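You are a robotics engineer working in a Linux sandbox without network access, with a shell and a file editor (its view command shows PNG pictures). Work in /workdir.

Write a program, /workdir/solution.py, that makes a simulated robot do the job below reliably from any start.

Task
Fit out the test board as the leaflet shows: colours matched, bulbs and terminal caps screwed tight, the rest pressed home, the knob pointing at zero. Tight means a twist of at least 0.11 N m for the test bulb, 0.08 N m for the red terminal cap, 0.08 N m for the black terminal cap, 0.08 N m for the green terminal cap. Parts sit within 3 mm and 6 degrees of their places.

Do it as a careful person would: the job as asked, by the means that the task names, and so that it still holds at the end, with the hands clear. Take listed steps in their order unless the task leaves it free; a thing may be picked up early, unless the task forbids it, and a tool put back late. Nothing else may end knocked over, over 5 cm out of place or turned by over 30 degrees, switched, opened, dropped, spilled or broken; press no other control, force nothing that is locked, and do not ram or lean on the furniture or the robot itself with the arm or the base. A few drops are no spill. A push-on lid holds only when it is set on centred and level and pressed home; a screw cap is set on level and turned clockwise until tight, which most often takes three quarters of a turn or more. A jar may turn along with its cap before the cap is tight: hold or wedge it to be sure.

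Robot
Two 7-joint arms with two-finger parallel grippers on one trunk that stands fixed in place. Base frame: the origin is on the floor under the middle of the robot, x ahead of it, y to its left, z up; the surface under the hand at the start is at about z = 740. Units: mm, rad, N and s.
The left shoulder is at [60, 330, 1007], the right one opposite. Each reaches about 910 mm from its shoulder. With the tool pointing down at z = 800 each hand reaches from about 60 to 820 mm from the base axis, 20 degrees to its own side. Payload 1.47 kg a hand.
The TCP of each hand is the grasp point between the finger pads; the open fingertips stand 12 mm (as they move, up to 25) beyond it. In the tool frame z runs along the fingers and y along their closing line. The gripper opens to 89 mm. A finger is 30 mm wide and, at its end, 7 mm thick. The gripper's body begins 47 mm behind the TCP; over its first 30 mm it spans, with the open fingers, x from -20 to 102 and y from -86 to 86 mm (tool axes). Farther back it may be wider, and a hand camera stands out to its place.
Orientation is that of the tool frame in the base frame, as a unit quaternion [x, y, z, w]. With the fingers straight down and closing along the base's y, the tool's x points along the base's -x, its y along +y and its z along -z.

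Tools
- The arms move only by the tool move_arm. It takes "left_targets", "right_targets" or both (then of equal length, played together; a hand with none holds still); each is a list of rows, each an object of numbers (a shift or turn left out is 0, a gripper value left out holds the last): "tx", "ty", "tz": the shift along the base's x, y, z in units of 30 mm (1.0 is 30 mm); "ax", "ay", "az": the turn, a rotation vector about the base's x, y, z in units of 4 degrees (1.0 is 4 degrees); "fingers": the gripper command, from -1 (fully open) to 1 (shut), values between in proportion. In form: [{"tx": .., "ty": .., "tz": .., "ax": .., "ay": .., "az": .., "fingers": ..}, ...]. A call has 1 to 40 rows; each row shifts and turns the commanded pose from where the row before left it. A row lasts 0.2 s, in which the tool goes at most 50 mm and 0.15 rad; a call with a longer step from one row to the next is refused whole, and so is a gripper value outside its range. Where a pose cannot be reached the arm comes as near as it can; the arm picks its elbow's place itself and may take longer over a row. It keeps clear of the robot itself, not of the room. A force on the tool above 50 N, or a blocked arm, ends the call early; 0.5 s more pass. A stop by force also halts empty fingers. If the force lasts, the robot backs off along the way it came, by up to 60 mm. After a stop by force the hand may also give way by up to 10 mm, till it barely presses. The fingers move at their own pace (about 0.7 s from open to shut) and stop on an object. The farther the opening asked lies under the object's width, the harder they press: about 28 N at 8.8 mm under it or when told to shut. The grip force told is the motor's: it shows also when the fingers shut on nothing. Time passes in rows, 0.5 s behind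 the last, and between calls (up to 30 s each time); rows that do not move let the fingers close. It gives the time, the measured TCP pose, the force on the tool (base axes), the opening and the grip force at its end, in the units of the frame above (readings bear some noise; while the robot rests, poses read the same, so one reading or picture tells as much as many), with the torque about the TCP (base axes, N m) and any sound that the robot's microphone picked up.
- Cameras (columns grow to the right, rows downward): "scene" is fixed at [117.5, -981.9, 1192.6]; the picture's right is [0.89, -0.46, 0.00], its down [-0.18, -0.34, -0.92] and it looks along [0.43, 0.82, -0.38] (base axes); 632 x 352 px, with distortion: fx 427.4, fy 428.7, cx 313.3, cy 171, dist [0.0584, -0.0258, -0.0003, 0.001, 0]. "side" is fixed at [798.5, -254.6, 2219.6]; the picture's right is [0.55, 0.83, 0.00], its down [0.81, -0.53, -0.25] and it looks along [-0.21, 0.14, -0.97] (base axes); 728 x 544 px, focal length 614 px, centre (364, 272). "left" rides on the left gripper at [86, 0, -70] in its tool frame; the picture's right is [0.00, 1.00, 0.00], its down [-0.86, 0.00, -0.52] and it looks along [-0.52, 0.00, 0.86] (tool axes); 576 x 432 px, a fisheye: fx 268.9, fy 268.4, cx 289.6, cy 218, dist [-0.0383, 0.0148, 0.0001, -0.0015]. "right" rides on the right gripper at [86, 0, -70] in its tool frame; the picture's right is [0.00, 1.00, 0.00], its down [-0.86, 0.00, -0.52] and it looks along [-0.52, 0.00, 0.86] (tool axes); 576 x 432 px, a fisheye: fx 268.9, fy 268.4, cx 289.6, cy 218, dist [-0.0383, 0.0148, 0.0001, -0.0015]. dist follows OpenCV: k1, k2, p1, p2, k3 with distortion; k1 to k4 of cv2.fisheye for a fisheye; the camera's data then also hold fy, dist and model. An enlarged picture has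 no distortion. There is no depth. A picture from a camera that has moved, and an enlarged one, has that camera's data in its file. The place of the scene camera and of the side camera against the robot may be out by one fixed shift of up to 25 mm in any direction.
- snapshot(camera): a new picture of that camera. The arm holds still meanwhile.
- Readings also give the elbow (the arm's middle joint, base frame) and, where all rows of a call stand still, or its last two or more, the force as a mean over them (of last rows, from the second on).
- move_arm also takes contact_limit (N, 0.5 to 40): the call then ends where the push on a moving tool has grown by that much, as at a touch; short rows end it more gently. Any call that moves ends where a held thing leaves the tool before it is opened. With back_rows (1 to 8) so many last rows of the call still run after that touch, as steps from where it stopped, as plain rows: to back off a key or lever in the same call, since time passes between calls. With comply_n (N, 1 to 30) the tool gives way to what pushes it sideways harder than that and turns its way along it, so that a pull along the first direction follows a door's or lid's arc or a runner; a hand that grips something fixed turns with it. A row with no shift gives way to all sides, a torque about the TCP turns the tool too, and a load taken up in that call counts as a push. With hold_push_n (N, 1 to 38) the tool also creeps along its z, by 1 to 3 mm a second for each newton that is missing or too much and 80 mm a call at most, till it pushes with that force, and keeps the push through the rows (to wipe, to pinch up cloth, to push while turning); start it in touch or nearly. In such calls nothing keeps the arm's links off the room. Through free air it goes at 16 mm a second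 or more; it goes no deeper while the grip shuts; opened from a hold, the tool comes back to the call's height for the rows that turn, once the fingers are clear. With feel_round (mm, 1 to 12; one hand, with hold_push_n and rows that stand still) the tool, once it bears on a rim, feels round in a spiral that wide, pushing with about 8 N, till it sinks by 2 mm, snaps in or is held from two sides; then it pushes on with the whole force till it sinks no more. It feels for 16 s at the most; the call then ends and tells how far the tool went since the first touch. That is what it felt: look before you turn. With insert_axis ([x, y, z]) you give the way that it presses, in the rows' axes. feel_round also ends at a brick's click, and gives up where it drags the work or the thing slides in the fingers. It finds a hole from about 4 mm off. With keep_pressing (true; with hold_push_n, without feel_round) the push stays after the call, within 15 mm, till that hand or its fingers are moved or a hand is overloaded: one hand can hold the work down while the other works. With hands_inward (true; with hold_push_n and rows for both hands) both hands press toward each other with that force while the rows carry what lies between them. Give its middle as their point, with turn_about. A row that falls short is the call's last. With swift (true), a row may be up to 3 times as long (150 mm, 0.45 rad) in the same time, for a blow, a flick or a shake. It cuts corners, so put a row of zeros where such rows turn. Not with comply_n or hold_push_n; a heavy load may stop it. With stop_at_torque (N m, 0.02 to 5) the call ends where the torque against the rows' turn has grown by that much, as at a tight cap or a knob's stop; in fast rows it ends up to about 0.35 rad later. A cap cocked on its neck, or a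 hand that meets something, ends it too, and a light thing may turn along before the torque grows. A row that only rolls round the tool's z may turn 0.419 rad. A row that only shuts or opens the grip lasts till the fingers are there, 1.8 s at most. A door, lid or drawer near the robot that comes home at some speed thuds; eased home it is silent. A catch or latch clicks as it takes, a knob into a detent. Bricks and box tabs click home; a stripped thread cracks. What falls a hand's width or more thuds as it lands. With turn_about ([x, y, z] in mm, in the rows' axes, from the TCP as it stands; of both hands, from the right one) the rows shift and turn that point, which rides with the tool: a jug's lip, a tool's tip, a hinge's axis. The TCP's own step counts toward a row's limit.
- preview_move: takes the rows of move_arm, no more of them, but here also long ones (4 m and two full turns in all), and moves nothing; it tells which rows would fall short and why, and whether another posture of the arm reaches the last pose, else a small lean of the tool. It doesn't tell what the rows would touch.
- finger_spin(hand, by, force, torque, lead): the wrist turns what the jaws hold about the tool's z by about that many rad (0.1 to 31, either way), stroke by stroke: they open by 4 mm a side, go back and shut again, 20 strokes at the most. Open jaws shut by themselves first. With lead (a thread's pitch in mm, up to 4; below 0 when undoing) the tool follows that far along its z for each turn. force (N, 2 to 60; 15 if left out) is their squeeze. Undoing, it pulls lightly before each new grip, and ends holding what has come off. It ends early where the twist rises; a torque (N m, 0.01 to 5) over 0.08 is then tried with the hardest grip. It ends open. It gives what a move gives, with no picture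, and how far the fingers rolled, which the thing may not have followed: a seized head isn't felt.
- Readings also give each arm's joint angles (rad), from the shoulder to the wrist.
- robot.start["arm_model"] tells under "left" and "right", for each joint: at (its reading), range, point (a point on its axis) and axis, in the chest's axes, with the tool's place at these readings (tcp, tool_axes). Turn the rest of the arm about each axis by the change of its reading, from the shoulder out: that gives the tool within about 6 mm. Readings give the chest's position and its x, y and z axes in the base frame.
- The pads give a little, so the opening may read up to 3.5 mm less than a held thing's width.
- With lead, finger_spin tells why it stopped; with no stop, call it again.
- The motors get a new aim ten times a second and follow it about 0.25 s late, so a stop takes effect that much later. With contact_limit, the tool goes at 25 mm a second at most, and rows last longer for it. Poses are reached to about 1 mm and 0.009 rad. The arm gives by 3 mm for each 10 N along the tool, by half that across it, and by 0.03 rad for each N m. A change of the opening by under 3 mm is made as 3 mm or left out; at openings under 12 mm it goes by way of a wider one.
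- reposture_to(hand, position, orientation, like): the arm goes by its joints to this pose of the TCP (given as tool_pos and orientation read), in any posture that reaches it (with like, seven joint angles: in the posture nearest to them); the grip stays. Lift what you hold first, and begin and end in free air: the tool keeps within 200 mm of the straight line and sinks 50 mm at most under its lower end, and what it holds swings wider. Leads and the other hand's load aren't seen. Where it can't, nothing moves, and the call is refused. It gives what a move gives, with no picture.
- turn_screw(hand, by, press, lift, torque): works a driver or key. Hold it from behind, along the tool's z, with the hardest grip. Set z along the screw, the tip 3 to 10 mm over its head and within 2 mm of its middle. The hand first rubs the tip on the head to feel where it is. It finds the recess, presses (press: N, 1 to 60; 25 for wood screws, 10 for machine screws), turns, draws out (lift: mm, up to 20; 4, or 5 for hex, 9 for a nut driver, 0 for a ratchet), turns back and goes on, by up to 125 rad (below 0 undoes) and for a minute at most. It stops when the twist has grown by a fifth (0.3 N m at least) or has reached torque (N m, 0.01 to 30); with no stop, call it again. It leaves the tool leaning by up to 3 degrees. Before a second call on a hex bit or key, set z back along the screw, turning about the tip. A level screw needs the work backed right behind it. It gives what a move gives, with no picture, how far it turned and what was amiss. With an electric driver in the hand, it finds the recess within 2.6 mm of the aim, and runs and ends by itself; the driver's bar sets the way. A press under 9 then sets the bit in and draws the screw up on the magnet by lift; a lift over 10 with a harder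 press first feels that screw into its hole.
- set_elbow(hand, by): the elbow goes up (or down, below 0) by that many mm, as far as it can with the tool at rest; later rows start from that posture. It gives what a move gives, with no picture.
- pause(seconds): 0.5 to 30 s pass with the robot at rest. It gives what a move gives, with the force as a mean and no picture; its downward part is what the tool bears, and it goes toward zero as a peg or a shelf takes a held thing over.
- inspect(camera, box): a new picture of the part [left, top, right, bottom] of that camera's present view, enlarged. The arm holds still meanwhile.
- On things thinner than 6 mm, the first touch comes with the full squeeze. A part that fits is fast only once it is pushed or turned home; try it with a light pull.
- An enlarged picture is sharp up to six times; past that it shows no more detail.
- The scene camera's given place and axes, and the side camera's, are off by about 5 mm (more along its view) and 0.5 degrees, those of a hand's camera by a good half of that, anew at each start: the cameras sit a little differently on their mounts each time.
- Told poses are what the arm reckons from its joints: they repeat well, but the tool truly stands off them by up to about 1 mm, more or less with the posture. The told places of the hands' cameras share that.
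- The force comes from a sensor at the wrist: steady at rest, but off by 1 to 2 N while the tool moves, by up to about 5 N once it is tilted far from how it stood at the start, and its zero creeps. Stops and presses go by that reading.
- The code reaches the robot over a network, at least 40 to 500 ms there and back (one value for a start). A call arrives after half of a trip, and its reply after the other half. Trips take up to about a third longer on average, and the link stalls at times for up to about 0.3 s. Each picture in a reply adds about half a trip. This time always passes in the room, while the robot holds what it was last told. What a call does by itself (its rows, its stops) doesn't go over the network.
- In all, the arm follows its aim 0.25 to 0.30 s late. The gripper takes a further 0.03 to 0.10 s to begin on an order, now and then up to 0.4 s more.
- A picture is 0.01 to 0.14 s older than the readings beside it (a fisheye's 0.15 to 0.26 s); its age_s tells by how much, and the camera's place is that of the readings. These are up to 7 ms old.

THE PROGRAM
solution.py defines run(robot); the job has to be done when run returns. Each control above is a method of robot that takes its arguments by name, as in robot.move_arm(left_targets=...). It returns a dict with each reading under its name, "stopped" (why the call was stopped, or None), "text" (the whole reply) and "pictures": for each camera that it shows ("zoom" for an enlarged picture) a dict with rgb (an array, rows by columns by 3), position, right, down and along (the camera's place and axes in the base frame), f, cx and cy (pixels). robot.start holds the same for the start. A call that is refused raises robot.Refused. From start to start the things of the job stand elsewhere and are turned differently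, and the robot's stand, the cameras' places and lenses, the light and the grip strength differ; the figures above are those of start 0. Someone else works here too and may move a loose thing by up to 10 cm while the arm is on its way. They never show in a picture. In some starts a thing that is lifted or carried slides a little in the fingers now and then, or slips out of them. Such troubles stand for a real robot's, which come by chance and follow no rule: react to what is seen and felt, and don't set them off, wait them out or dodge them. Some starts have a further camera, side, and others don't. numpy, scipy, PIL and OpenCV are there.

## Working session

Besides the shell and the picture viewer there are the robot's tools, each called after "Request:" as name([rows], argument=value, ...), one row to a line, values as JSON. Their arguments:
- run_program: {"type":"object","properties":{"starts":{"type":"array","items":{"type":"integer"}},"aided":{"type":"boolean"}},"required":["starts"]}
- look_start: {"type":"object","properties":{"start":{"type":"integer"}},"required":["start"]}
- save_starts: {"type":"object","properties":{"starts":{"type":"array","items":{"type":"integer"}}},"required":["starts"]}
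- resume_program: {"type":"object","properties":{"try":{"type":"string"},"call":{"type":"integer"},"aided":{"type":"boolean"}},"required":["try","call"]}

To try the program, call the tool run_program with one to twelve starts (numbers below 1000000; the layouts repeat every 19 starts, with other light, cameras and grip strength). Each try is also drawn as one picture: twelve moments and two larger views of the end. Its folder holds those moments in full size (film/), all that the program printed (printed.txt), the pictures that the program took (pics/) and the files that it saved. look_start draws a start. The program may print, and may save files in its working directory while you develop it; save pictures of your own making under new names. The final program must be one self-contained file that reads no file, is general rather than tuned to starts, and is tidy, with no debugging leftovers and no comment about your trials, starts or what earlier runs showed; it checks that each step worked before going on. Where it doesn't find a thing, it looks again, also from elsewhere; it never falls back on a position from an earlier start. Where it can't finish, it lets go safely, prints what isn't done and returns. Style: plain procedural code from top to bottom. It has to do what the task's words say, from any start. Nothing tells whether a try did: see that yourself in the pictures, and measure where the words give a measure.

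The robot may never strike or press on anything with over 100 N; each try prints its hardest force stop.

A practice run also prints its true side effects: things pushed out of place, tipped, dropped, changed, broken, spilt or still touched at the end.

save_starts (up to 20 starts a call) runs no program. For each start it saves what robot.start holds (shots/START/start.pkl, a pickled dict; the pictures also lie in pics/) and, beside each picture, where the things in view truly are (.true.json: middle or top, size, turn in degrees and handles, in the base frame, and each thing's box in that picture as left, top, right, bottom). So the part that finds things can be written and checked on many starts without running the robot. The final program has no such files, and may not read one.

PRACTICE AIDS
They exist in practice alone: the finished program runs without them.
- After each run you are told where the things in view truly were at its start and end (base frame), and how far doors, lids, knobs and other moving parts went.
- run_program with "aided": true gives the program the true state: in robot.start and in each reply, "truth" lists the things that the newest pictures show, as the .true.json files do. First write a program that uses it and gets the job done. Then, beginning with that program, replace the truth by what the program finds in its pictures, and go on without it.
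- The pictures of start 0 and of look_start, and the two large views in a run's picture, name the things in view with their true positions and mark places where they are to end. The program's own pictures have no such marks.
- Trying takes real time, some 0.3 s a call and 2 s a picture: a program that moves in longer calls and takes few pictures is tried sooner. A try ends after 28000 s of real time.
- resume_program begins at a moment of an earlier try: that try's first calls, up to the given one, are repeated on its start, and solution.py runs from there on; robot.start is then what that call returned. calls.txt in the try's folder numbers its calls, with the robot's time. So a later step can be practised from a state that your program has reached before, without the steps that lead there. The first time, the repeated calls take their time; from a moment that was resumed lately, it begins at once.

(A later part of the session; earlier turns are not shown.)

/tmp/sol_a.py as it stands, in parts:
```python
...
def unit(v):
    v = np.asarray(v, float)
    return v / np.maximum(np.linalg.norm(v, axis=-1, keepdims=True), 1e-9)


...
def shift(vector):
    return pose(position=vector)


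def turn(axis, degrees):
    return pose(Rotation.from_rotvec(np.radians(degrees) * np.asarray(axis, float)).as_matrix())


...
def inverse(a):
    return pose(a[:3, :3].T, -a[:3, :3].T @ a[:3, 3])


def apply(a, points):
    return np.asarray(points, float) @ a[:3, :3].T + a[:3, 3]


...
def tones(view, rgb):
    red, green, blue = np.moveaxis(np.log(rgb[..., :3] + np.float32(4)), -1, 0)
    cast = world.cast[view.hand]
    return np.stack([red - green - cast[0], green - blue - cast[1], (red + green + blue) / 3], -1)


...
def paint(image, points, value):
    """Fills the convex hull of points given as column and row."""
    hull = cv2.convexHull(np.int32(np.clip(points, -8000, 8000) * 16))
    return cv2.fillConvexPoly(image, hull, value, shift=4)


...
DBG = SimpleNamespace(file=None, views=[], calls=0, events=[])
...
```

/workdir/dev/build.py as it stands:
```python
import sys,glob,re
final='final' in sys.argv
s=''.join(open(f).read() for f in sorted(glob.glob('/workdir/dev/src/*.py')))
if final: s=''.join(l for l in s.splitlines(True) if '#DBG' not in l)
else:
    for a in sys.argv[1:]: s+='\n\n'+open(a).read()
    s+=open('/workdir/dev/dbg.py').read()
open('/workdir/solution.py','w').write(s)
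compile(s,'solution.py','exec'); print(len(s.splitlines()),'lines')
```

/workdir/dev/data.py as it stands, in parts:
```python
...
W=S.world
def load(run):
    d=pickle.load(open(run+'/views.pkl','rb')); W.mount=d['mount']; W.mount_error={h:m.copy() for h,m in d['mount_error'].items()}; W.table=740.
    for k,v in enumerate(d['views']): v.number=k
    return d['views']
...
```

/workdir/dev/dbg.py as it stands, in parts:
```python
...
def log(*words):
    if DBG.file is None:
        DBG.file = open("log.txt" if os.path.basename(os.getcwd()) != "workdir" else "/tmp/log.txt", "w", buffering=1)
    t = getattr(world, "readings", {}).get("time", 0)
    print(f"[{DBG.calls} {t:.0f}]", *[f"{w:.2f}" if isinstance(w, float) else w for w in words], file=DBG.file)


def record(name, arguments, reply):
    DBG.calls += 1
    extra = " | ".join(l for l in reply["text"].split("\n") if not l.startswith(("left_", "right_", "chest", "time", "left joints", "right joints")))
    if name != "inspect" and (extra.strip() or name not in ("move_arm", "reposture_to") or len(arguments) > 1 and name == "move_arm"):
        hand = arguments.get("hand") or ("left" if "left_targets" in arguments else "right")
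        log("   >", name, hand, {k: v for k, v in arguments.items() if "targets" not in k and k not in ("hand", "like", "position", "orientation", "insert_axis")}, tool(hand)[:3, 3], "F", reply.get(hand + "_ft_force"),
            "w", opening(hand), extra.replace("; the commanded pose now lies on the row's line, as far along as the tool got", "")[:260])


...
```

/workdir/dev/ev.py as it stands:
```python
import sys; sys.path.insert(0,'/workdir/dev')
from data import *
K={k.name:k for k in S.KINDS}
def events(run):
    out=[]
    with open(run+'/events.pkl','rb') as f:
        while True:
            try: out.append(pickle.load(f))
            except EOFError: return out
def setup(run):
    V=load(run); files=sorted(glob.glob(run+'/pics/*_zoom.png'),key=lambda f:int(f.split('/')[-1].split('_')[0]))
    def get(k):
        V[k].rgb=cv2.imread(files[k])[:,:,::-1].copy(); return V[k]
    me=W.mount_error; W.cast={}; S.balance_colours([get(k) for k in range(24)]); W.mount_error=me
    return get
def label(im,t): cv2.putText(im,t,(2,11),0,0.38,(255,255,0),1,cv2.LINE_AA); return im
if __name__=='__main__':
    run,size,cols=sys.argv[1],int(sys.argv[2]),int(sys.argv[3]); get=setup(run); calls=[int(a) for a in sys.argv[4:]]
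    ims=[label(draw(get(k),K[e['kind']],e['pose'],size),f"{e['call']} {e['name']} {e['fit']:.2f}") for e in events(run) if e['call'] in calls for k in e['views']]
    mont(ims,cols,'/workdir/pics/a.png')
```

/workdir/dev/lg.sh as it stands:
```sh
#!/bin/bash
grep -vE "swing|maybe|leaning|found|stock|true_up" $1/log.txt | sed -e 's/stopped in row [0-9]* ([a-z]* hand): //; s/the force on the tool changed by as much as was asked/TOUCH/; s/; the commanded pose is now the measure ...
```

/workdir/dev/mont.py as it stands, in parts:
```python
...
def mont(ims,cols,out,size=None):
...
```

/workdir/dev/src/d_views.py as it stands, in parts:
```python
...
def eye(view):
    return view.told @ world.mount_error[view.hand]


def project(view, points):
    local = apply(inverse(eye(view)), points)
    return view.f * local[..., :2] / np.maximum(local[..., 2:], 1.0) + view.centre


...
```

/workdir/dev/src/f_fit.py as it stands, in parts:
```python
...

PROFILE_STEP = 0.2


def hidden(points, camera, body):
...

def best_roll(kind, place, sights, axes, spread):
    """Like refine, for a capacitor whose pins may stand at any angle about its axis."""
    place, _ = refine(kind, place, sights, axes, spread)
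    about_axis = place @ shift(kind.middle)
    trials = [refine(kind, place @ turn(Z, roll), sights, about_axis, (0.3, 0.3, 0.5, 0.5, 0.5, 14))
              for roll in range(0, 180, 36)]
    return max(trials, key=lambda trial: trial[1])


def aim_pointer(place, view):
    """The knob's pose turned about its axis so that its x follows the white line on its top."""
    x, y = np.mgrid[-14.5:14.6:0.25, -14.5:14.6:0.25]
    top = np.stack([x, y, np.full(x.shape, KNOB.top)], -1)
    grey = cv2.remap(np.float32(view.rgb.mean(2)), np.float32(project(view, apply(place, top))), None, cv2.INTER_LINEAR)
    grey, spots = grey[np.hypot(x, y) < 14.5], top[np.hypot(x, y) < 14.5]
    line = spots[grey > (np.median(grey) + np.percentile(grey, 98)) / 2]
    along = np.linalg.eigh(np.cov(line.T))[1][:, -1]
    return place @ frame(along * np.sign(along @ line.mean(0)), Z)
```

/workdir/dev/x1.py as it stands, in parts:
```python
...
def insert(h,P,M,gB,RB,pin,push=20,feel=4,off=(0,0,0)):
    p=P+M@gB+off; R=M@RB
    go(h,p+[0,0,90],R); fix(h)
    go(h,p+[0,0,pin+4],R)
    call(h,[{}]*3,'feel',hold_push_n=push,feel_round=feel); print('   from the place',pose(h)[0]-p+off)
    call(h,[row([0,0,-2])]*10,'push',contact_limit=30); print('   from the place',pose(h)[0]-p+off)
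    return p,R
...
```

```bash
cd /workdir && python3 - <<'E'
p='dev/dbg.py'; s=open(p).read()
s=s.replace('''"left joints", "right joints")))''','''"left joints", "right joints", "stops so far")))''')
open(p,'w').write(s)
E
cat > dev/sk.py <<'E'
"""condensed view of the sink logs: height above seat : force"""
import sys,re,numpy as np
for run in sys.argv[1:]:
    print('==',run); line=''; h0=0
    for l in open(run+'/log.txt'):
        n=l.split()[0][1:]; t=re.sub(r'^\[[^]]*\] *','',l).strip()
        v=[np.array(x.split(),float) for x in re.findall(r'\[([-0-9. ]+)\]',t)]
        if t.startswith('SET '): print(line); line=f'{n} '+' '.join(t.split()[1:]).split('[')[0]
        elif t.startswith('over'): h0=v[0][2]; line+=f' over({v[0][0]:.1f},{v[0][1]:.1f})'
        elif t.startswith('sink'): line+=f' {h0+v[0][2]:.1f}:{v[1][2]:.0f}'+'S'*('snap' in t)
        elif t.startswith('eased'): line+=f' (xy {v[0][0]:.1f},{v[0][1]:.1f})'
        elif t.startswith('felt'): line+=f' FELT{v[0].round(1)}'+'S'*('snap' in t)
        elif t.startswith('touch at'): h0=float(t.split()[2]); line+=f' | touch {h0:.1f}'+' POP'*('pop' in t)
        elif t.startswith(('SETBACK','set on','screwed')): line+=' | '+t[:48]
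        elif t.startswith('grip') and 'SLID' in t: line+=f' slid{v[0].round(1)}{v[1].round(0)}'
        elif t.startswith('seated'): line+=f' | seated {t.split("[")[0].split()[-1]} {v[0].round(1)}{v[1].round(0)}'
    print(line)
E
python3 dev/sk.py runs/015_start5 runs/015_start0 runs/015_start2 | cut -c1-520
```

```text
== runs/015_start5

90 fuse right  over(-0.2,0.8) 11.3:0 10.8:0 9.7:2 9.0:3 8.2:5 6.4:4 6.0:5 5.9:7 5.4:9 4.8:11 4.4:12 4.2:14 0.6:10S (xy 0.7,-0.2) | touch -1.1 | seated 0.81 [0.1 0.4 1.4][ 0.  0. -0.]
133 black capacitor right  over(0.6,-0.6) 9.3:0 8.8:2 8.2:4 7.9:5 7.2:7 6.9:8 6.8:10 6.6:11 6.5:13 5.3:14 5.3:15 5.2:17 (xy 0.3,1.1) FELT[0.5 0.8 4.3] | touch 3.0 3.1:3 3.1:6 2.9:9 2.9:12 2.9:16 2.8:19 2.2:22 -0.2:22 -0.3:24 -0.3:27 -0.4:29 -0.6:33 -0.3:1 -0.4:3 -0.5:7 -0.6:9 (xy -7.1,-5.6) | seated 0.62 [-0.6 -0.2  2.9][ 3. -4. -0.] | SETBACK the yellow capacitor could not be grippe
210 yellow capacitor right  over(-0.7,-0.1) 9.7:1 10.1:3 10.1:6 10.0:7 10.0:10 9.2:10 9.2:12 9.2:13 9.2:16 9.1:18 (xy 0.3,0.9) FELT[ 0.6 -2.   4.3] slid[ 2.8 -0.2 -1.4][ 0.  3. -0.] | SETBACK the yellow capacitor did not go in slid[4.6 0.6 1.8][-1.  8. -0.]
233 yellow capacitor right  over(0.4,-0.4) 9.1:-0 8.9:1 7.9:3 7.4:5 6.9:6 6.8:8 6.8:9 5.5:10 5.4:12 5.1:14 5.0:15 4.6:17 4.5:17 4.3:18 (xy -0.2,0.5) | touch 2.8 2.9:4 2.8:7 2.8:10 2.8:13 2.7:17 -0.5:16S (xy -3.1,-1.9) | seated 1.16 [0.2 0.4 2.4][ 1. -3.  1.]
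284 link left  over(-0.5,0.3) 11.2:0 10.3:0 8.1:0 7.1:0 6.0:0 3.6:0 2.7:0 1.0:1 1.0:3 0.9:7 0.9:9 0.8:12 0.8:15 0.8:19 (xy 0.1,-0.2) | touch -0.2 -0.1:5 -0.2:10 -0.3:14 -0.4:19 -1.2:22S (xy -0.5,0.6) | seated 1.24 [-0.1  0.2 -0.4][ 0. -0. -0.]
333 link right  over(-0.6,0.0) 11.8:0 10.9:2 10.9:4 10.7:7 10.7:9 10.7:12 10.7:13 10.5:15 0.1:1S (xy 1.0,-0.6) | touch -1.4 | seated 1.18 [ 0.4 -0.3  0.1][0. 0. 0.]
360 knob right  slid[-0.   0.4  3. ][-0. -1. -0.] over(0.4,-0.1) 10.5:1 10.0:3 6.6:-0 5.7:0 3.4:0 2.4:-0 1.4:-0 0.7:3 0.6:6 0.6:7 0.5:10 0.4:13 0.4:14 0.3:18 (xy 0.3,-0.4) | touch -0.3 -0.5:4 -0.6:8 -0.6:12 -0.7:16 -0.6:20 -0.8:24 -0.9:26 -1.8:30S (xy -1.2,-0.5) | seated 1.21 [ 0.4 -0.2 -0.1][-0.  0.  0.]
402 orange lens right  over(-0.2,0.2) 8.2:-0 7.6:3 4.6:-0 3.4:0 1.6:0 1.6:2 1.5:6 1.5:8 1.5:12 1.5:14 1.4:16 1.4:18 (xy 0.2,-0.6) | touch 0.2 0.1:4 0.0:8 -0.1:12 -0.2:16 -0.8:18S (xy 0.0,0.0) | seated 1.34 [-0.  -0.5  0.5][ 0.  0. -0.]
439 green lens right  slid[-2.4  0.6  1.4][ 0. -0. -0.] over(0.3,-0.7) 7.8:1 7.7:5 7.7:7 7.4:10 7.0:11 6.5:12 5.6:13 5.4:13 4.2:15 1.6:13 1.6:16 1.6:18 (xy 0.7,0.0) slid[-4.5 -0.3  1.8][-0. -2.  0.] | touch 0.3 0.2:4 0.0:8 -0.1:13 -1.2:16S (xy -0.7,-0.6) | seated 1.30 [-0.2 -0.8 -0.1][ 0.  0. -0.]
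477 red terminal cap left  | set on [ 0.67 -0.08  3.71] | screwed down 2.70 the twist at the wrist rose to | touch -0.8 | seated 0.84 [0.1 0.5 0.5][0. 1. 0.]
493 black terminal cap right  | set on [-0.04 -0.11 11.03] FELT[ 0.2 -0.4  3.1] | screwed down 3.40 the twist at the wrist rose to | touch -1.0 | seated 0.90 [-0.6 -0.2 -0.9][-1. -0.  0.]
== runs/015_start0

88 fuse right  over(0.0,0.3) 12.3:0 11.1:-0 9.8:2 9.1:3 8.6:5 6.4:4 6.0:6 5.8:7 5.4:8 5.0:10 4.5:12 4.2:14 4.2:16 0.3:11S (xy 0.2,-0.3) | touch -0.6 | seated 0.73 [0.5 0.2 0.5][-0. -0. -0.]
130 black capacitor right  over(-0.4,-0.5) 8.7:0 8.4:2 7.3:3 6.8:5 6.8:6 6.6:8 5.4:8 4.7:10 4.3:11 4.0:12 1.5:11 0.4:11S (xy -0.1,0.9) | touch -0.7 | seated 0.67 [-0.1  0.6  0.9][ 0. -0.  0.]
171 yellow capacitor right  over(-0.2,-0.9) 9.4:0 8.6:3 8.4:4 7.3:5 7.2:6 6.9:9 6.7:10 6.4:12 5.4:12 5.2:14 5.0:16 4.9:17 4.6:18 (xy -0.3,1.1) FELT[-0.5 -3.1  2.1] slid[ 4.4  0.3 -2.4][-0.  4. -0.] | touch 2.5 2.6:3 2.6:6 2.3:10 2.2:13 1.2:15 1.1:17 1.0:20 0.5:23 0.2:26S (xy -4.2,0.7) | seated 1.12 [-0.6  0.3  2.9][ 2. -3. -1.]
226 link right  over(-0.3,-0.3) 11.3:0 9.4:0 8.5:0 6.5:-0 5.4:0 3.1:-0 1.9:-0 1.3:2 1.2:4 1.2:7 1.2:8 1.1:12 1.1:13 1.1:16 1.1:18 (xy 0.3,0.2) | touch 0.3 0.1:3 0.1:6 -0.0:10 -0.1:14 -0.2:18 -0.3:21 -0.7:23 -1.1:25S (xy -1.2,-1.1) | seated 1.18 [-0.  -0.1  0.7][ 0.  0. -0.]
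280 link left  over(0.3,-0.2) 11.5:0 11.2:1 9.1:0 8.3:0 6.0:0 4.9:0 2.5:0 1.6:1 1.6:4 1.6:6 1.6:7 1.5:11 1.5:13 1.5:16 1.4:18 (xy -0.3,-0.7) | touch -0.4 -0.7:4 -0.8:8 -0.7:11 -0.8:16 -0.9:20 -1.9:22S (xy -1.2,0.3) | seated 1.29 [-0.2 -0.  -0.5][-0.  0.  0.]
321 knob right  over(0.1,0.4) 10.0:-0 8.9:-0 7.9:-0 5.6:-0 4.7:-0 2.3:-0 1.1:-0 0.8:2 0.6:4 0.6:6 0.5:10 0.5:11 0.5:15 0.4:17 (xy 0.4,-0.5) | touch -0.1 -0.1:3 -0.2:7 -0.3:12 -0.1:16 -0.3:20 -1.2:21S (xy -0.5,-0.1) | seated 1.27 [-0.   0.   0.4][-0. -0.  0.]
362 orange lens right  slid[-1.8 -0.   1.8][ 0. -0. -0.] over(0.3,0.2) 7.7:0 7.3:1 7.3:5 7.3:8 7.3:9 6.9:12 5.3:11 4.1:11 0.6:8 0.6:11 0.6:12 0.6:16 0.6:18 (xy 1.1,-0.9) slid[-3.4 -0.1 -1.3][-0. -2.  0.] | touch -5.9 | SETBACK the orange lens is not home | SETBACK the orange lens could not be gripped | SETBACK the orange lens could not be gripped
426 orange lens right  over(0.5,0.3) 9.0:4 9.0:6 9.0:7 9.0:11 9.0:14 9.0:16 9.0:17 8.9:19 (xy 0.0,-0.1) FELT[-9.5  0.4  7.9] | SETBACK the orange lens did not go in | SETBACK too little of the orange lens is left to | SETBACK too little of the orange lens is left to
456 orange lens right  over(0.6,0.9) 9.0:3 8.9:6 8.9:8 9.0:11 8.9:13 8.9:17 9.0:15 8.9:19 (xy 0.4,-0.1) FELT[-6.3 -4.9  7.5] slid[-2.2 -0.2  1.2][-0.  3.  0.] | SETBACK the orange lens did not go in
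477 orange lens right  over(-0.2,0.6) 8.5:3 8.5:5 8.5:9 8.5:10 8.5:11 8.5:15 8.5:17 (xy 0.2,-0.1) FELT[-9.7 -2.9  7. ] | SETBACK the orange lens did not go in | SETBACK too little of the orange lens is left to slid[-1.8 -0.2  0.8][-0.  1.  0.]
506 green lens right  over(0.3,-0.8) 8.6:0 7.5:2 7.4:5 7.4:9 7.4:11 7.3:14 7.2:16 -0.4:4S (xy -0.5,0.5) | touch -0.4 | seated 1.26 [-0.4 -0.2 -0.3][ 0.  0. -0.]
531 red terminal cap right  | set on [ 0.48 -0.44 11.59] FELT[-0.6 -0.   3.5] | screwed down 3.30 the twist at the wrist rose to | touch -0.7 | seated 0.84 [ 0.1 -0.4  0.2][ 0. -1. -0.]
549 black terminal cap right  | set on [ 0.88 -0.5  11.13] FELT[-0.2 -1.   2.5] | screwed down 1.50 the twist at the wrist rose to | touch -0.8 | seated 0.86 [0.1 0.  0.6][-1. -0. -0.]
== runs/015_start2

100 fuse right  over(-0.4,-0.3) 12.0:-0 10.5:1 10.0:2 8.7:4 8.4:5 6.3:4 6.3:6 5.5:8 5.3:10 5.1:13 4.7:13 4.3:15 0.2:12S (xy 0.9,0.1) | touch -1.4 | seated 0.81 [0.8 0.2 1.2][ 0.  0. -0.]
153 black capacitor left  over(-0.6,-0.2) 9.1:0 8.7:3 7.2:4 6.8:5 6.8:7 5.5:8 5.2:10 4.4:11 3.9:13 0.7:9S (xy 0.4,-0.1) | touch -1.2 | seated 0.80 [-0.2 -0.2  0.3][-0. -0.  0.]
207 yellow capacitor right  over(-0.1,0.9) 10.2:2 10.2:4 10.0:8 8.3:6 8.3:9 8.3:11 7.2:13 7.1:13 6.8:16 6.8:16 6.7:18 (xy -0.6,-0.3) FELT[-1.  -3.9  5.9] slid[ 4.6  0.  -0.3][0. 5. 0.] | SETBACK the yellow capacitor did not go in
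231 yellow capacitor right  over(-0.1,-0.3) 8.9:2 8.1:3 7.9:5 7.4:7 7.0:9 7.0:11 6.8:12 6.5:15 5.6:15 5.6:17 (xy -0.4,0.5) FELT[-0.2 -2.5  4. ] slid[ 2.6 -0.2 -1.9][ 0.  3. -0.] | SETBACK the yellow capacitor did not go in slid[2.8 0.5 0.4][-1.  4.  0.]
254 yellow capacitor right  over(0.0,-0.2) 9.1:2 8.5:4 7.9:5 7.5:7 7.4:9 7.3:11 7.0:14 5.5:14 5.5:16 5.3:18 (xy -0.2,0.4) FELT[-0.1 -2.4  4.8] slid[ 2.1 -0.  -1.1][ 0.  3. -0.] | SETBACK the yellow capacitor did not go in slid[ 1.9 -0.  -0. ][0. 3. 2.]
305 yellow capacitor right  over(-0.7,-0.1) 9.3:2 8.5:3 7.8:5 7.4:7 7.0:8 7.0:11 7.0:13 6.6:14 6.5:16 6.6:17 5.2:16 5.2:18 (xy 0.2,0.5) FELT[-0.9 -2.7  4.3] slid[ 4.1  0.1 -1.1][-0.  4. -0.] | SETBACK the yellow capacitor did not go in
331 yellow capacitor right  over(0.1,-0.1) 9.2:0 8.5:3 8.4:5 8.4:7 8.4:8 6.5:8 6.4:12 6.4:13 6.4:14 5.1:16 5.0:17 4.7:18 (xy -0.8,0.0) FELT[-0.6 -4.2  4. ] slid[ 4.6 -0.  -1.8][ 0.  5. -0.] | SETBACK the yellow capacitor did not go in
356 yellow capacitor right  over(0.2,-1.0) 9.2:0 8.7:3 8.0:5 7.8:5 6.9:8 6.9:11 6.7:12 6.5:13 5.6:16 5.4:17 5.4:16 5.3:18 (xy -0.7,0.5) FELT[-0.2 -3.4  4.4] slid[ 3.  -0.2 -1.3][ 0.  4. -0.] | SETBACK the yellow capacitor did not go in slid[ 2.2  0.2 -0.2][0. 4. 1.]
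409 yellow capacitor right  over(-0.3,-0.3) 9.4:-0 8.5:2 7.8:4 7.3:6 7.0:8 6.8:10 6.7:11 5.5:13 5.5:15 5.1:18 (xy 0.2,0.6) FELT[-0.5 -2.   4.1] slid[ 2.3  0.  -1.7][0. 3. 0.] | SETBACK the yellow capacitor did not go in slid[2.3 1.3 1.4][-2.  5. -2.]
433 yellow capacitor right  over(0.9,-0.9) 9.2:2 8.9:4 8.2:5 7.7:7 7.7:10 7.7:11 7.3:14 6.1:14 6.1:15 6.0:17 5.7:18 (xy -0.6,0.4) FELT[ 1.5 -3.1  4.8] slid[ 3.4 -1.7 -1. ][ 1.  3. -0.] | SETBACK the yellow capacitor did not go in
457 yellow capacitor right  over(-0.5,0.0) 9.4:2 9.0:3 8.9:6 8.8:7 7.0:8 7.0:10 6.9:13 6.9:15 5.8:14 5.4:17 (xy 0.2,-0.1) FELT[-0.2 -3.   4.5] slid[ 2.6  0.  -1.4][ 0.  3. -0.] | SETBACK the yellow capacitor did not go in slid[ 2.8  0.  -0.2][-0.  4. -1.]
508 link right  over(-0.0,0.5) 12.4:0 10.6:1 8.3:0 7.5:0 6.2:0 4.2:-0 3.0:0 1.4:0 1.3:2 1.3:6 1.3:8 1.2:11 1.2:14 1.2:17 (xy 0.4,-0.9) | touch -0.1 -0.3:4 -0.3:8 -0.4:12 -0.4:16 -0.5:20 -0.6:24 -1.7:27S (xy -1.1,-1.0) | seated 1.33 [ 0.2 -0.1  0.6][0. 0. 0.]
562 link right  over(-0.8,0.1) 11.6:1 11.3:2 7.8:-0 7.4:1 5.3:-0 4.1:-0 2.3:-0 1.4:0 1.3:4 1.3:6 1.2:9 1.2:11 1.2:15 1.1:16 1.1:18 (xy 0.6,-1.2) | touch -0.2 -0.2:4 -0.3:8 -0.3:12 -0.6:16 -0.8:20 -1.5:21S (xy -0.8,-0.8) | seated 1.27 [ 0.1 -0.3  0.1][-0. -0. -0.]
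604 knob right  over(0.4,0.3) 9.6:0 8.6:-0 7.5:-0 5.5:-0 4.3:-0 2.1:0 1.2:-0 0.6:2 0.6:5 0.5:10 0.5:11 0.5:15 0.4:17 (xy -0.2,-0.3) | touch -0.2 -0.3:5 -0.3:10 -0.4:15 -0.5:20 -1.4:23S (xy -0.6,-0.3) | seated 1.32 [-0.3 -0.5 -0.2][-0.  0.  0.]
642 orange lens right  over(0.7,0.0) 8.3:3 8.3:5 8.3:8 7.4:9 1.8:2 1.7:5 1.7:8 1.6:11 1.5:13 0.0:14 0.0:15 -0.1:19 (xy -0.6,0.0) | touch 0.4 0.3:4 0.2:9 0.0:13 -1.0:17S (xy -0.9,0.2) | seated 1.31 [-0.5 -0.2  0.1][-0.  0.  0.] slid[ 11.    0.2 -13.4][-0.  6.  0.] | SETBACK there is no place to lay the green lens | SETBACK there is no place to lay the green lens | SETBACK there is no place to lay the green lens | SETBACK there is no place to lay the green lens | SETBACK there is no place to lay the green lens | SETB
```

```bash
cd /workdir && grep -hE "maybe green|found green|(hover|PICK|grip) green" runs/015_start2/log.txt | head -14 | cut -c1-170; for r in 0 5; do grep -hE "maybe green|found green|(hover|PICK|grip) (green|orange)" runs/015_start$r/log.txt | head -24| cut -c1-170; done; grep -h -A3 -E "hover .*(lens|cap) " runs/015_start*/log.txt | grep -oE "hover [a-z ]*|w [0-9.]+" | tr '\n' ' '
```

```text
[68 107]     maybe green lens [ 284.66 -371.85  748.31] axis [-0.    0.01  1.  ] score 286.67 0.88 1.00 fit 1.04 merit 1.04
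[68 107]     maybe green terminal cap [ 284.68 -371.88  748.9 ] axis [0. 0. 1.] score 260.19 0.62 1.00 fit 1.10 merit 1.05
[68 107]     maybe green lens [ 399.98 -501.48  748.26] axis [-0.01 -0.    1.  ] score 192.45 0.59 1.00 fit 1.50 merit 1.50
[68 107]   found green lens [ 284.66 -371.85  748.31] axis [-0.    0.01  1.  ] share 0.88 fit 1.04
[672 1256] PICK green lens left carry [ 284.66 -371.85  748.31] cost 27.30 z [ 0.04 -0.1  -0.99] w 16.98 34.98
[677 1276]   hover green lens fit 1.04 0.85 moved [-0.33 -0.6   0.18] [ 0.04 -0.16 -1.8 ]
[681 1284]   grip green lens left 1 fit 1.23 foot moved [ 11.     0.24 -13.37] turned [-0.06  6.4   0.09] SLID
[682 1284]   grip green lens left 1 fit 1.21 foot moved [ 0.71 -0.   -0.66] turned [-0.05 -0.57  0.03] 
[683 1284]   grip green lens left 1 fit 1.16 foot moved [ 0.29  0.1  -0.45] turned [-0.11 -0.61  0.04] 
[684 1284]   grip green lens left 1 fit 1.22 foot moved [ 0.8 -0.  -0.8] turned [-0.1  -0.77 -0.04] 
[685 1284]   grip green lens left 1 fit 1.17 foot moved [ 0.28  0.1  -0.41] turned [-0.11 -0.45  0.01] 
[686 1284]   grip green lens left 1 fit 1.18 foot moved [ 0.3   0.13 -0.44] turned [-0.26 -0.5  -0.07] 
[687 1284]   grip green lens left 1 fit 1.23 foot moved [ 0.78 -0.01 -0.77] turned [-0.01 -0.71 -0.07] 
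[688 1284]   grip green lens left 1 fit 1.18 foot moved [ 0.28  0.11 -0.46] turned [-0.09 -0.78  0.  ] 
[70 136]     maybe green lens [ 470.7  -518.01  748.7 ] axis [-0. -0.  1.] score 268.36 0.82 1.00 fit 1.06 merit 1.06
[70 136]     maybe green terminal cap [ 471.68 -517.77  749.12] axis [0. 0. 1.] score 250.57 0.59 1.00 fit 1.04 merit 1.00
[70 136]     maybe green lens [ 505.22 -599.36  748.43] axis [0. 0. 1.] score 208.79 0.64 1.00 fit 1.62 merit 1.62
[70 136]   found green lens [ 505.22 -599.36  748.43] axis [0. 0. 1.] share 0.64 fit 1.62
[70 136]   found green terminal cap [ 471.68 -517.77  749.12] axis [0. 0. 1.] share 0.59 fit 1.04
[356 747] PICK orange lens right axial [ 678.04 -294.15  748.34] cost 0.21 z [-0.  0. -1.] w 16.98 34.98
[359 752]   hover orange lens fit 1.68 1.79 moved [-0.45  0.03  0.  ] [0.   0.   0.01]
[364 765]   grip orange lens right 1 fit 1.57 foot moved [-1.83 -0.02  1.77] turned [ 0.08 -0.28 -0.08] SLID
[380 793]   grip orange lens right 1 fit 0.86 foot moved [-3.35 -0.1  -1.32] turned [-0.06 -1.77  0.03] SLID
[392 816] PICK orange lens right carry [ 626.8  -311.12  748.11] cost 27.69 z [-0.01  0.11 -0.99] w 16.91 34.91
[395 828]   hover orange lens fit 0.92 0.79 moved [-0.85  4.68  0.01] [ 0.16  0.17 -0.08]
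[406 851] PICK orange lens right carry [ 624.54 -310.84  748.29] cost 27.79 z [ 0.01  0.11 -0.99] w 16.91 34.91
[409 863]   hover orange lens fit 1.05 1.08 moved [ 0.45 -0.4   0.03] [-0.03 -0.04 -0.9 ]
[420 885] PICK orange lens right axial [ 723.35 -285.07  748.31] cost 0.29 z [-0. -0. -1.] w 16.98 34.98
[423 891]   hover orange lens fit 0.99 1.42 moved [-3.02 -0.16  0.2 ] [-0.03 -0.08 -2.15]
[428 903]   grip orange lens right 1 fit 1.41 foot moved [-0.34  0.22  0.83] turned [-0.01  0.93  0.02] 
[440 931]   grip orange lens right 1 fit 1.39 foot moved [-1.28  0.41  1.38] turned [0.2  1.4  0.03] 
[445 941]   grip orange lens right 1 fit 1.47 foot moved [-1.13 -0.11  1.53] turned [0.25 3.4  0.04] 
[447 951]   grip orange lens right 1 fit 1.41 foot moved [-0.74  0.04 -0.05] turned [ 0.02  0.71 -0.  ] 
[450 960] PICK orange lens right axial [364.   -18.   748.17] cost 0.01 z [ 0.  0. -1.] w 16.98 34.98
[453 964]   hover orange lens fit 0.99 1.40 moved [0.75 0.58 0.11] [ 0.17 -0.03 -0.74]
[458 977]   grip orange lens right 1 fit 1.40 foot moved [-0.81 -0.1   0.14] turned [-0.01 -0.63  0.14] 
[470 1010]   grip orange lens right 1 fit 1.36 foot moved [-2.22 -0.17  1.24] turned [-0.07  2.6   0.02] SLID
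[477 1023]   grip orange lens right 2 fit 0.79 foot moved [ 1.67  0.39 -2.  ] turned [-0.09  1.17  0.09] 
[72 104]     maybe green lens [ 468.37 -366.44  748.04] axis [-0. -0.  1.] score 277.91 0.85 1.00 fit 1.02 merit 1.02
[72 104]     maybe green terminal cap [ 469.25 -365.95  748.7 ] axis [-0. -0.  1.] score 272.53 0.65 1.00 fit 1.05 merit 1.04
[72 104]     maybe green lens [ 572.63 -239.97  748.3 ] axis [-0.  0.  1.] score 201.22 0.62 1.00 fit 1.60 merit 1.60
[72 104]   found green lens [ 572.63 -239.97  748.3 ] axis [-0.  0.  1.] share 0.62 fit 1.60
[72 104]   found green terminal cap [ 469.25 -365.95  748.7 ] axis [-0. -0.  1.] share 0.65 fit 1.05
[396 650] PICK orange lens right axial [359.91 -89.05 748.12] cost 0.09 z [ 0. -0. -1.] w 16.98 34.98
[399 654]   hover orange lens fit 1.69 1.82 moved [ 0.33 -0.35 -0.03] [-0.01  0.2  -0.12]
[404 664]   grip orange lens right 1 fit 1.49 foot moved [-1.03  0.1   0.89] turned [ 0.09  0.78 -0.19] 
[419 684]   grip orange lens right 1 fit 1.27 foot moved [ 0.22 -0.01  0.05] turned [-0.05  0.46 -0.12] 
[433 702] PICK green lens right axial [ 572.63 -239.97  748.3 ] cost 0.16 z [ 0. -0. -1.] w 16.98 34.98
[436 706]   hover green lens fit 1.60 1.68 moved [-0.2   0.28 -0.12] [-0.09  0.06  1.51]
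[441 716]   grip green lens right 1 fit 1.41 foot moved [-2.36  0.65  1.35] turned [ 0.02 -0.35 -0.18] SLID
[456 735]   grip green lens right 1 fit 1.19 foot moved [-4.53 -0.32  1.75] turned [-0.03 -2.47  0.05] SLID
hover orange lens fit  w 34.90 hover orange lens fit  w 35.20 hover orange lens fit  w 34.90 hover orange lens fit  w 34.90 hover orange lens fit  w 35.20 hover green lens fit  w 35.20 hover red terminal cap fit  w 37.20 hover black terminal cap fit  w 37.20 hover orange lens fit  w 35.40 hover green lens fit  w 34.70 hover orange lens fit  w 35.10 w 16.70 w 16.70 hover green lens fit  w 35.10 w 16.30 w 16.30 hover red terminal cap fit  w 36.90 w 18.80 w 18.80 hover black terminal cap fit  w 37.20 w 18.40 w 18.40 
```

```bash
cd /workdir && OMP_NUM_THREADS=1 python3 dev/ev.py runs/015_start0 200 6 359 364 380 395 409 423 428 453 458 477 && cp pics/a.png pics/b.png; dev/lg.sh runs/015_start0 | sed -n '/^\[38[0-9] /p' | cut -c1-160
```

```text
[380 793] grip orange lens right 1 fit 0.86 foot moved [-3.35 -0.1 -1.32] turned [-0.06 -1.77 0.03] SLID
[384 803] right {cl5} [ 536.8 -209.9 811. ] F [-0.7, -0.2, -0.2] w 0.00 
[384 803] touch at -5.92 []
[385 805] SETBACK the orange lens is not home
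```

View /workdir/pics/b.png

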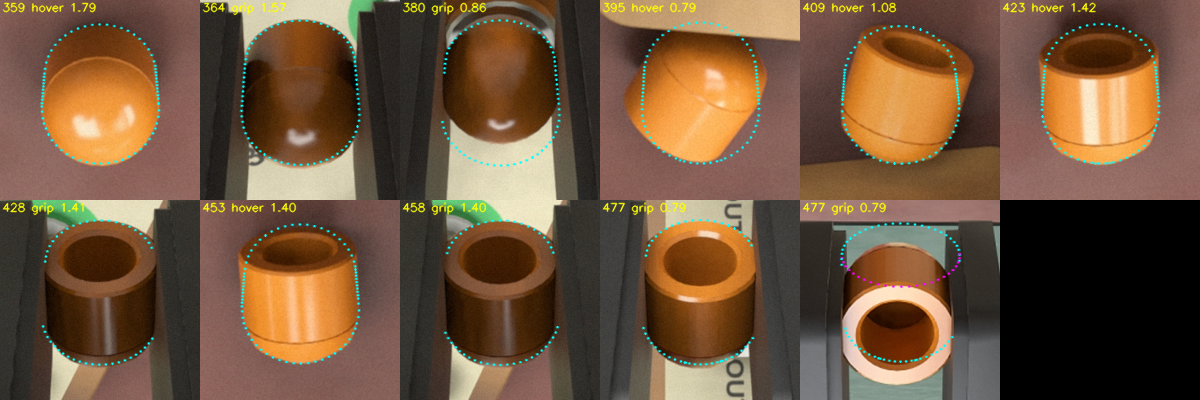

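```bash
cd /workdir && grep -hE "(maybe|found|leaning|stock) yellow" runs/015_start5/log.txt | cut -c1-170; OMP_NUM_THREADS=1 python3 dev/ev.py runs/015_start5 240 5 180 194 204 210
```

```text
[72 104]     maybe yellow capacitor [683.29 409.35 753.61] axis [-0.02  1.    0.  ] score 657.03 0.76 0.53 fit 1.01 merit 1.01
[72 104]     maybe yellow capacitor [683.19 418.23 753.55] axis [ 0.03 -1.    0.  ] score 506.17 0.54 0.57 fit 1.18 merit 1.03
[72 104]     leaning yellow capacitor 1.18 1.20 (np.float64(0.47821600081642435), np.float64(177.47706325548927))
[72 104]   found yellow capacitor [683.29 409.35 753.61] axis [-0.02  1.    0.  ] share 0.76 fit 1.01
[191 321]     maybe yellow capacitor [683.33 418.34 753.33] axis [ 0.01 -1.    0.  ] score 1262.01 0.77 1.00 fit 1.10 merit 1.10
[191 321]     maybe yellow capacitor [683.45 409.54 753.48] axis [-0.01  1.    0.  ] score 1237.53 0.75 1.00 fit 0.98 merit 0.97
[191 321]     leaning yellow capacitor 1.10 1.13 (np.float64(1.3607135836255073), np.float64(6.125350622896421))
[191 321]   found yellow capacitor [683.33 418.34 753.33] axis [ 0.01 -1.    0.  ] share 0.77 fit 1.10
```

View /workdir/pics/a.png

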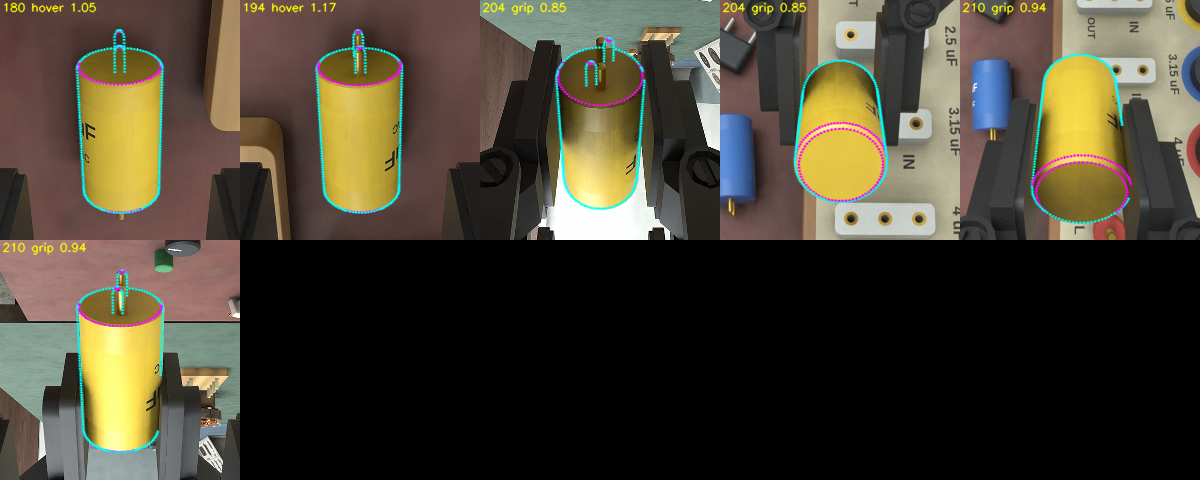

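```bash
cd /workdir && cat > dev/pinset.py <<'E'
"""collects crops of capacitor events: (run, call, name, kind, pose, views)"""
import sys; sys.path.insert(0,'/workdir/dev')
from ev import *
import copy
out=[]
for run in sys.argv[1:]:
    get=setup(run)
    for e in events(run):
        if 'capacitor' in e['kind'] and (e['name']=='hover' or e['name']=='grip' and len(e['views'])==2):
            out.append(dict(run=run,call=e['call'],name=e['name'],kind=e['kind'],pose=e['pose'],before=e['before'],views=[get(k) for k in e['views']],me=copy.deepcopy(W.mount_error),cast=dict(W.cast)))
pickle.dump(out,open('/workdir/dev/pinset.pkl','wb')); print(len(out),sum(o['name']=='hover' for o in out))
E
OMP_NUM_THREADS=1 python3 dev/pinset.py runs/014_start0 runs/014_start3 runs/014_start5 runs/015_start0 runs/015_start2 runs/015_start5
cat > dev/pintest.py <<'E'
import sys; sys.path.insert(0,'/workdir/dev')
from ev import *
D=pickle.load(open('/workdir/dev/pinset.pkl','rb'))
def use(d): W.mount_error=d['me']; W.cast=d['cast']; return K[d['kind']]
def crop(v,kind,place,size=130,r=17,dots=True):
    c=S.apply(place,-4*S.Z); u=S.project(v,c); r=r*v.f/S.apply(S.inverse(S.eye(v)),c)[2]; k=size/(2*r)
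    im=cv2.warpAffine(v.rgb,np.array([[k,0,size/2-k*u[0]],[0,k,size/2-k*u[1]]]),(size,size),flags=cv2.INTER_CUBIC)
    for y in(-6,6):
        for z in (0,-9):
            p=(S.project(v,S.apply(place,[0,y,z]))-u)*k+size/2
            if dots: cv2.circle(im,(int(p[0]*8),int(p[1]*8)),10,(0,255,255) if z else (255,0,255),-1,cv2.LINE_AA,3)
    return im
def pinview(d,place): return max(d['views'],key=lambda v:-S.unit(S.eye(v)[:3,3]-place[:3,3])@place[:3,2])
if __name__=='__main__':
    ims=[]
    for i,d in enumerate(D):
        if d['name']=='grip':
            k=use(d); ims.append(label(crop(pinview(d,d['pose']),k,d['pose']),f"{i}"))
    mont(ims[:50],10,'/workdir/pics/a.png')
E
OMP_NUM_THREADS=1 python3 dev/pintest.py
```

```text
86 26
```

View /workdir/pics/a.png

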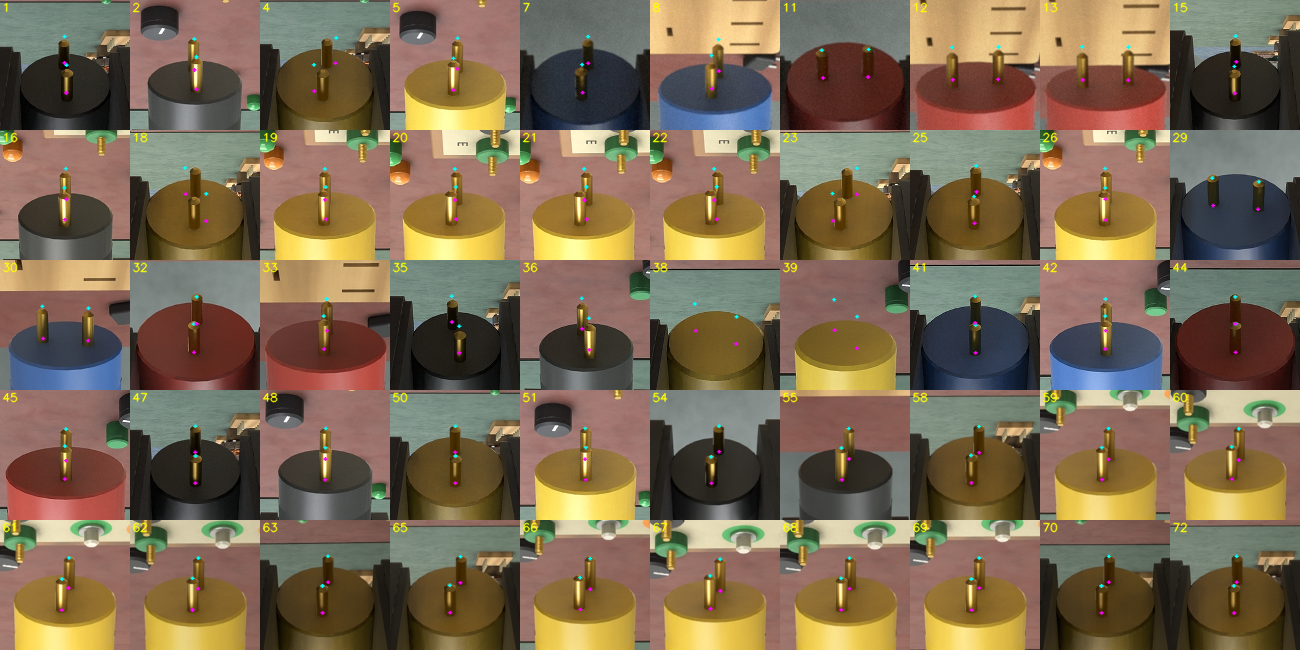

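```bash
cd /workdir && python3 - <<'E'
p='dev/src/f_fit.py'; s=open(p).read()
a=s.index('def best_roll'); b=s.index('def aim_pointer')
s=s[:a]+'''def pin_scores(kind, place, view):
    """For each of the ROLLS of a capacitor: how much a view shows thin things just where its pins would be."""
    foot = apply(place, -4 * Z)
    zoom = 4 * apply(inverse(eye(view)), foot)[2] / view.f
    corner = project(view, foot) * zoom - 64
    crop = cv2.warpAffine(view.rgb, np.column_stack([zoom * np.eye(2), -corner]), (128, 128), borderMode=cv2.BORDER_REPLICATE)
    crop = cv2.GaussianBlur(crop, (0, 0), 0.8)
    odd = np.linalg.norm(tones(view, crop) - tones(view, cv2.medianBlur(crop, 35)), axis=-1)
    odd = np.float32(odd / (odd + 0.12))
    behind, scores = apply(inverse(place), eye(view)[:3, 3])[2] > 0, []
    for roll in ROLLS:
        body, *two_pins = (project(view, apply(place @ turn(Z, roll), s.points)) * zoom - corner - 4 for s in kind.solids)
        mask = paint(paint(np.zeros((120, 120), np.float32), two_pins[0], 1), two_pins[1], 1)
        if behind:
            paint(mask, body, 0)
        pattern = mask - cv2.GaussianBlur(mask, (0, 0), 6)
        scores.append((cv2.matchTemplate(odd, pattern, cv2.TM_CCORR).max() - 0.1 * mask.sum()) / 16)
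    return np.array(scores)


def find_pins(kind, place, views):
    """A capacitor's pose rolled, and turned end for end if need be, so that its pins are where the views show them."""
    ends = [place, place @ shift(kind.top * Z) @ turn(X, 180)]
    scores = np.array([sum(pin_scores(kind, end, view) for view in views) for end in ends])
    end, roll = np.unravel_index((scores + [[1], [0]]).argmax(), scores.shape)
    log("    pins", scores.max(1), ROLLS[roll])  #DBG
    return ends[end] @ turn(Z, ROLLS[roll])


'''+s[b:]
s=s.replace('PROFILE_STEP = 0.2\n','PROFILE_STEP = 0.2\nROLLS = np.arange(-90, 90, 2)\n')
open(p,'w').write(s)
E
python3 dev/build.py; cat > /tmp/t.py <<'E'
import sys; sys.path.insert(0,'/workdir/dev')
from pintest import *
import time
ims=[]; t=time.time(); out=[]
for i,d in enumerate(D):
    k=use(d); p=d['pose']; ends=[p,p@S.shift(k.top*S.Z)@S.turn(S.X,180)]
    sc=np.array([sum(S.pin_scores(k,e,v) for v in d['views']) for e in ends]); q=S.find_pins(k,p,d['views'])
    out.append(f"{i}{d['name'][0]}{k.name[:3]} {sc[0].max():.0f}/{sc[1].max():.0f} {S.ROLLS[sc[0].argmax()]}")
    if abs(S.ROLLS[sc[0].argmax()])>4 or sc[1].max()>sc[0].max() or sc[0].max()<4: ims.append(label(crop(pinview(d,q),k,q),out[-1]))
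print(' | '.join(out),time.time()-t)
mont(ims[:40],10,'/workdir/pics/a.png')
E
OMP_NUM_THREADS=1 python3 /tmp/t.py
```

```text
1909 lines
0hbla -0/0 0 | 1gbla 6/-4 -2 | 2gbla 2/-5 0 | 3hyel -1/0 4 | 4gyel 6/-4 -22 | 5gyel 2/-4 0 | 6hblu 0/0 -2 | 7gblu 5/-4 2 | 8gblu 2/-4 -2 | 9hred 1/-3 6 | 10hred 1/0 -16 | 11gred 6/-4 -6 | 12gred 4/-4 -8 | 13gred 4/-5 -10 | 14hbla -0/0 -2 | 15gbla 6/-4 0 | 16gbla 2/-5 -2 | 17hyel -1/0 0 | 18gyel 6/-4 28 | 19gyel 3/-4 2 | 20gyel 2/-5 8 | 21gyel 3/-5 10 | 22gyel 3/-5 10 | 23gyel 5/-4 -24 | 24hyel -0/0 0 | 25gyel 6/-4 0 | 26gyel 3/-4 2 | 27hblu 4/-2 -2 | 28hblu 2/0 4 | 29gblu 7/-4 2 | 30gblu 7/-5 4 | 31hred 2/0 0 | 32gred 6/-4 0 | 33gred 2/-5 -2 | 34hbla -1/0 0 | 35gbla 6/-4 0 | 36gbla 2/-5 0 | 37hyel -5/1 -8 | 38gyel -5/5 -30 | 39gyel -5/1 30 | 40hblu 1/0 0 | 41gblu 6/-4 2 | 42gblu 4/-5 0 | 43hred 1/0 0 | 44gred 6/-4 0 | 45gred 2/-5 -2 | 46hbla -0/0 0 | 47gbla 6/-4 0 | 48gbla 3/-5 0 | 49hyel -0/0 0 | 50gyel 6/-4 0 | 51gyel 2/-5 0 | 52hbla -1/-1 2 | 53hbla -1/0 0 | 54gbla 5/-3 -2 | 55gbla 2/-6 0 | 56hyel -1/-2 34 | 57hyel -1/0 0 | 58gyel 5/-4 -2 | 59gyel 2/-5 -2 | 60gyel 2/-5 0 | 61gyel 2/-5 0 | 62gyel 4/-4 0 | 63gyel 5/-5 0 | 64hyel -2/0 4 | 65gyel 5/-4 0 | 66gyel 2/-5 2 | 67gyel 2/-5 0 | 68gyel 2/-5 -2 | 69gyel 3/-4 0 | 70gyel 5/-5 0 | 71hyel -1/0 -4 | 72gyel 6/-4 0 | 73gyel 3/-5 -2 | 74gyel 2/-4 0 | 75gyel 3/-5 0 | 76gyel 4/-3 -2 | 77gyel 4/-5 0 | 78hbla -1/0 2 | 79gbla 6/-3 0 | 80gbla 2/-6 0 | 81hyel -5/2 0 | 82hyel -1/0 2 | 83gyel 6/-4 -26 | 84gyel 2/-5 -6 | 85gyel 3/-4 0 44.72098708152771
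```

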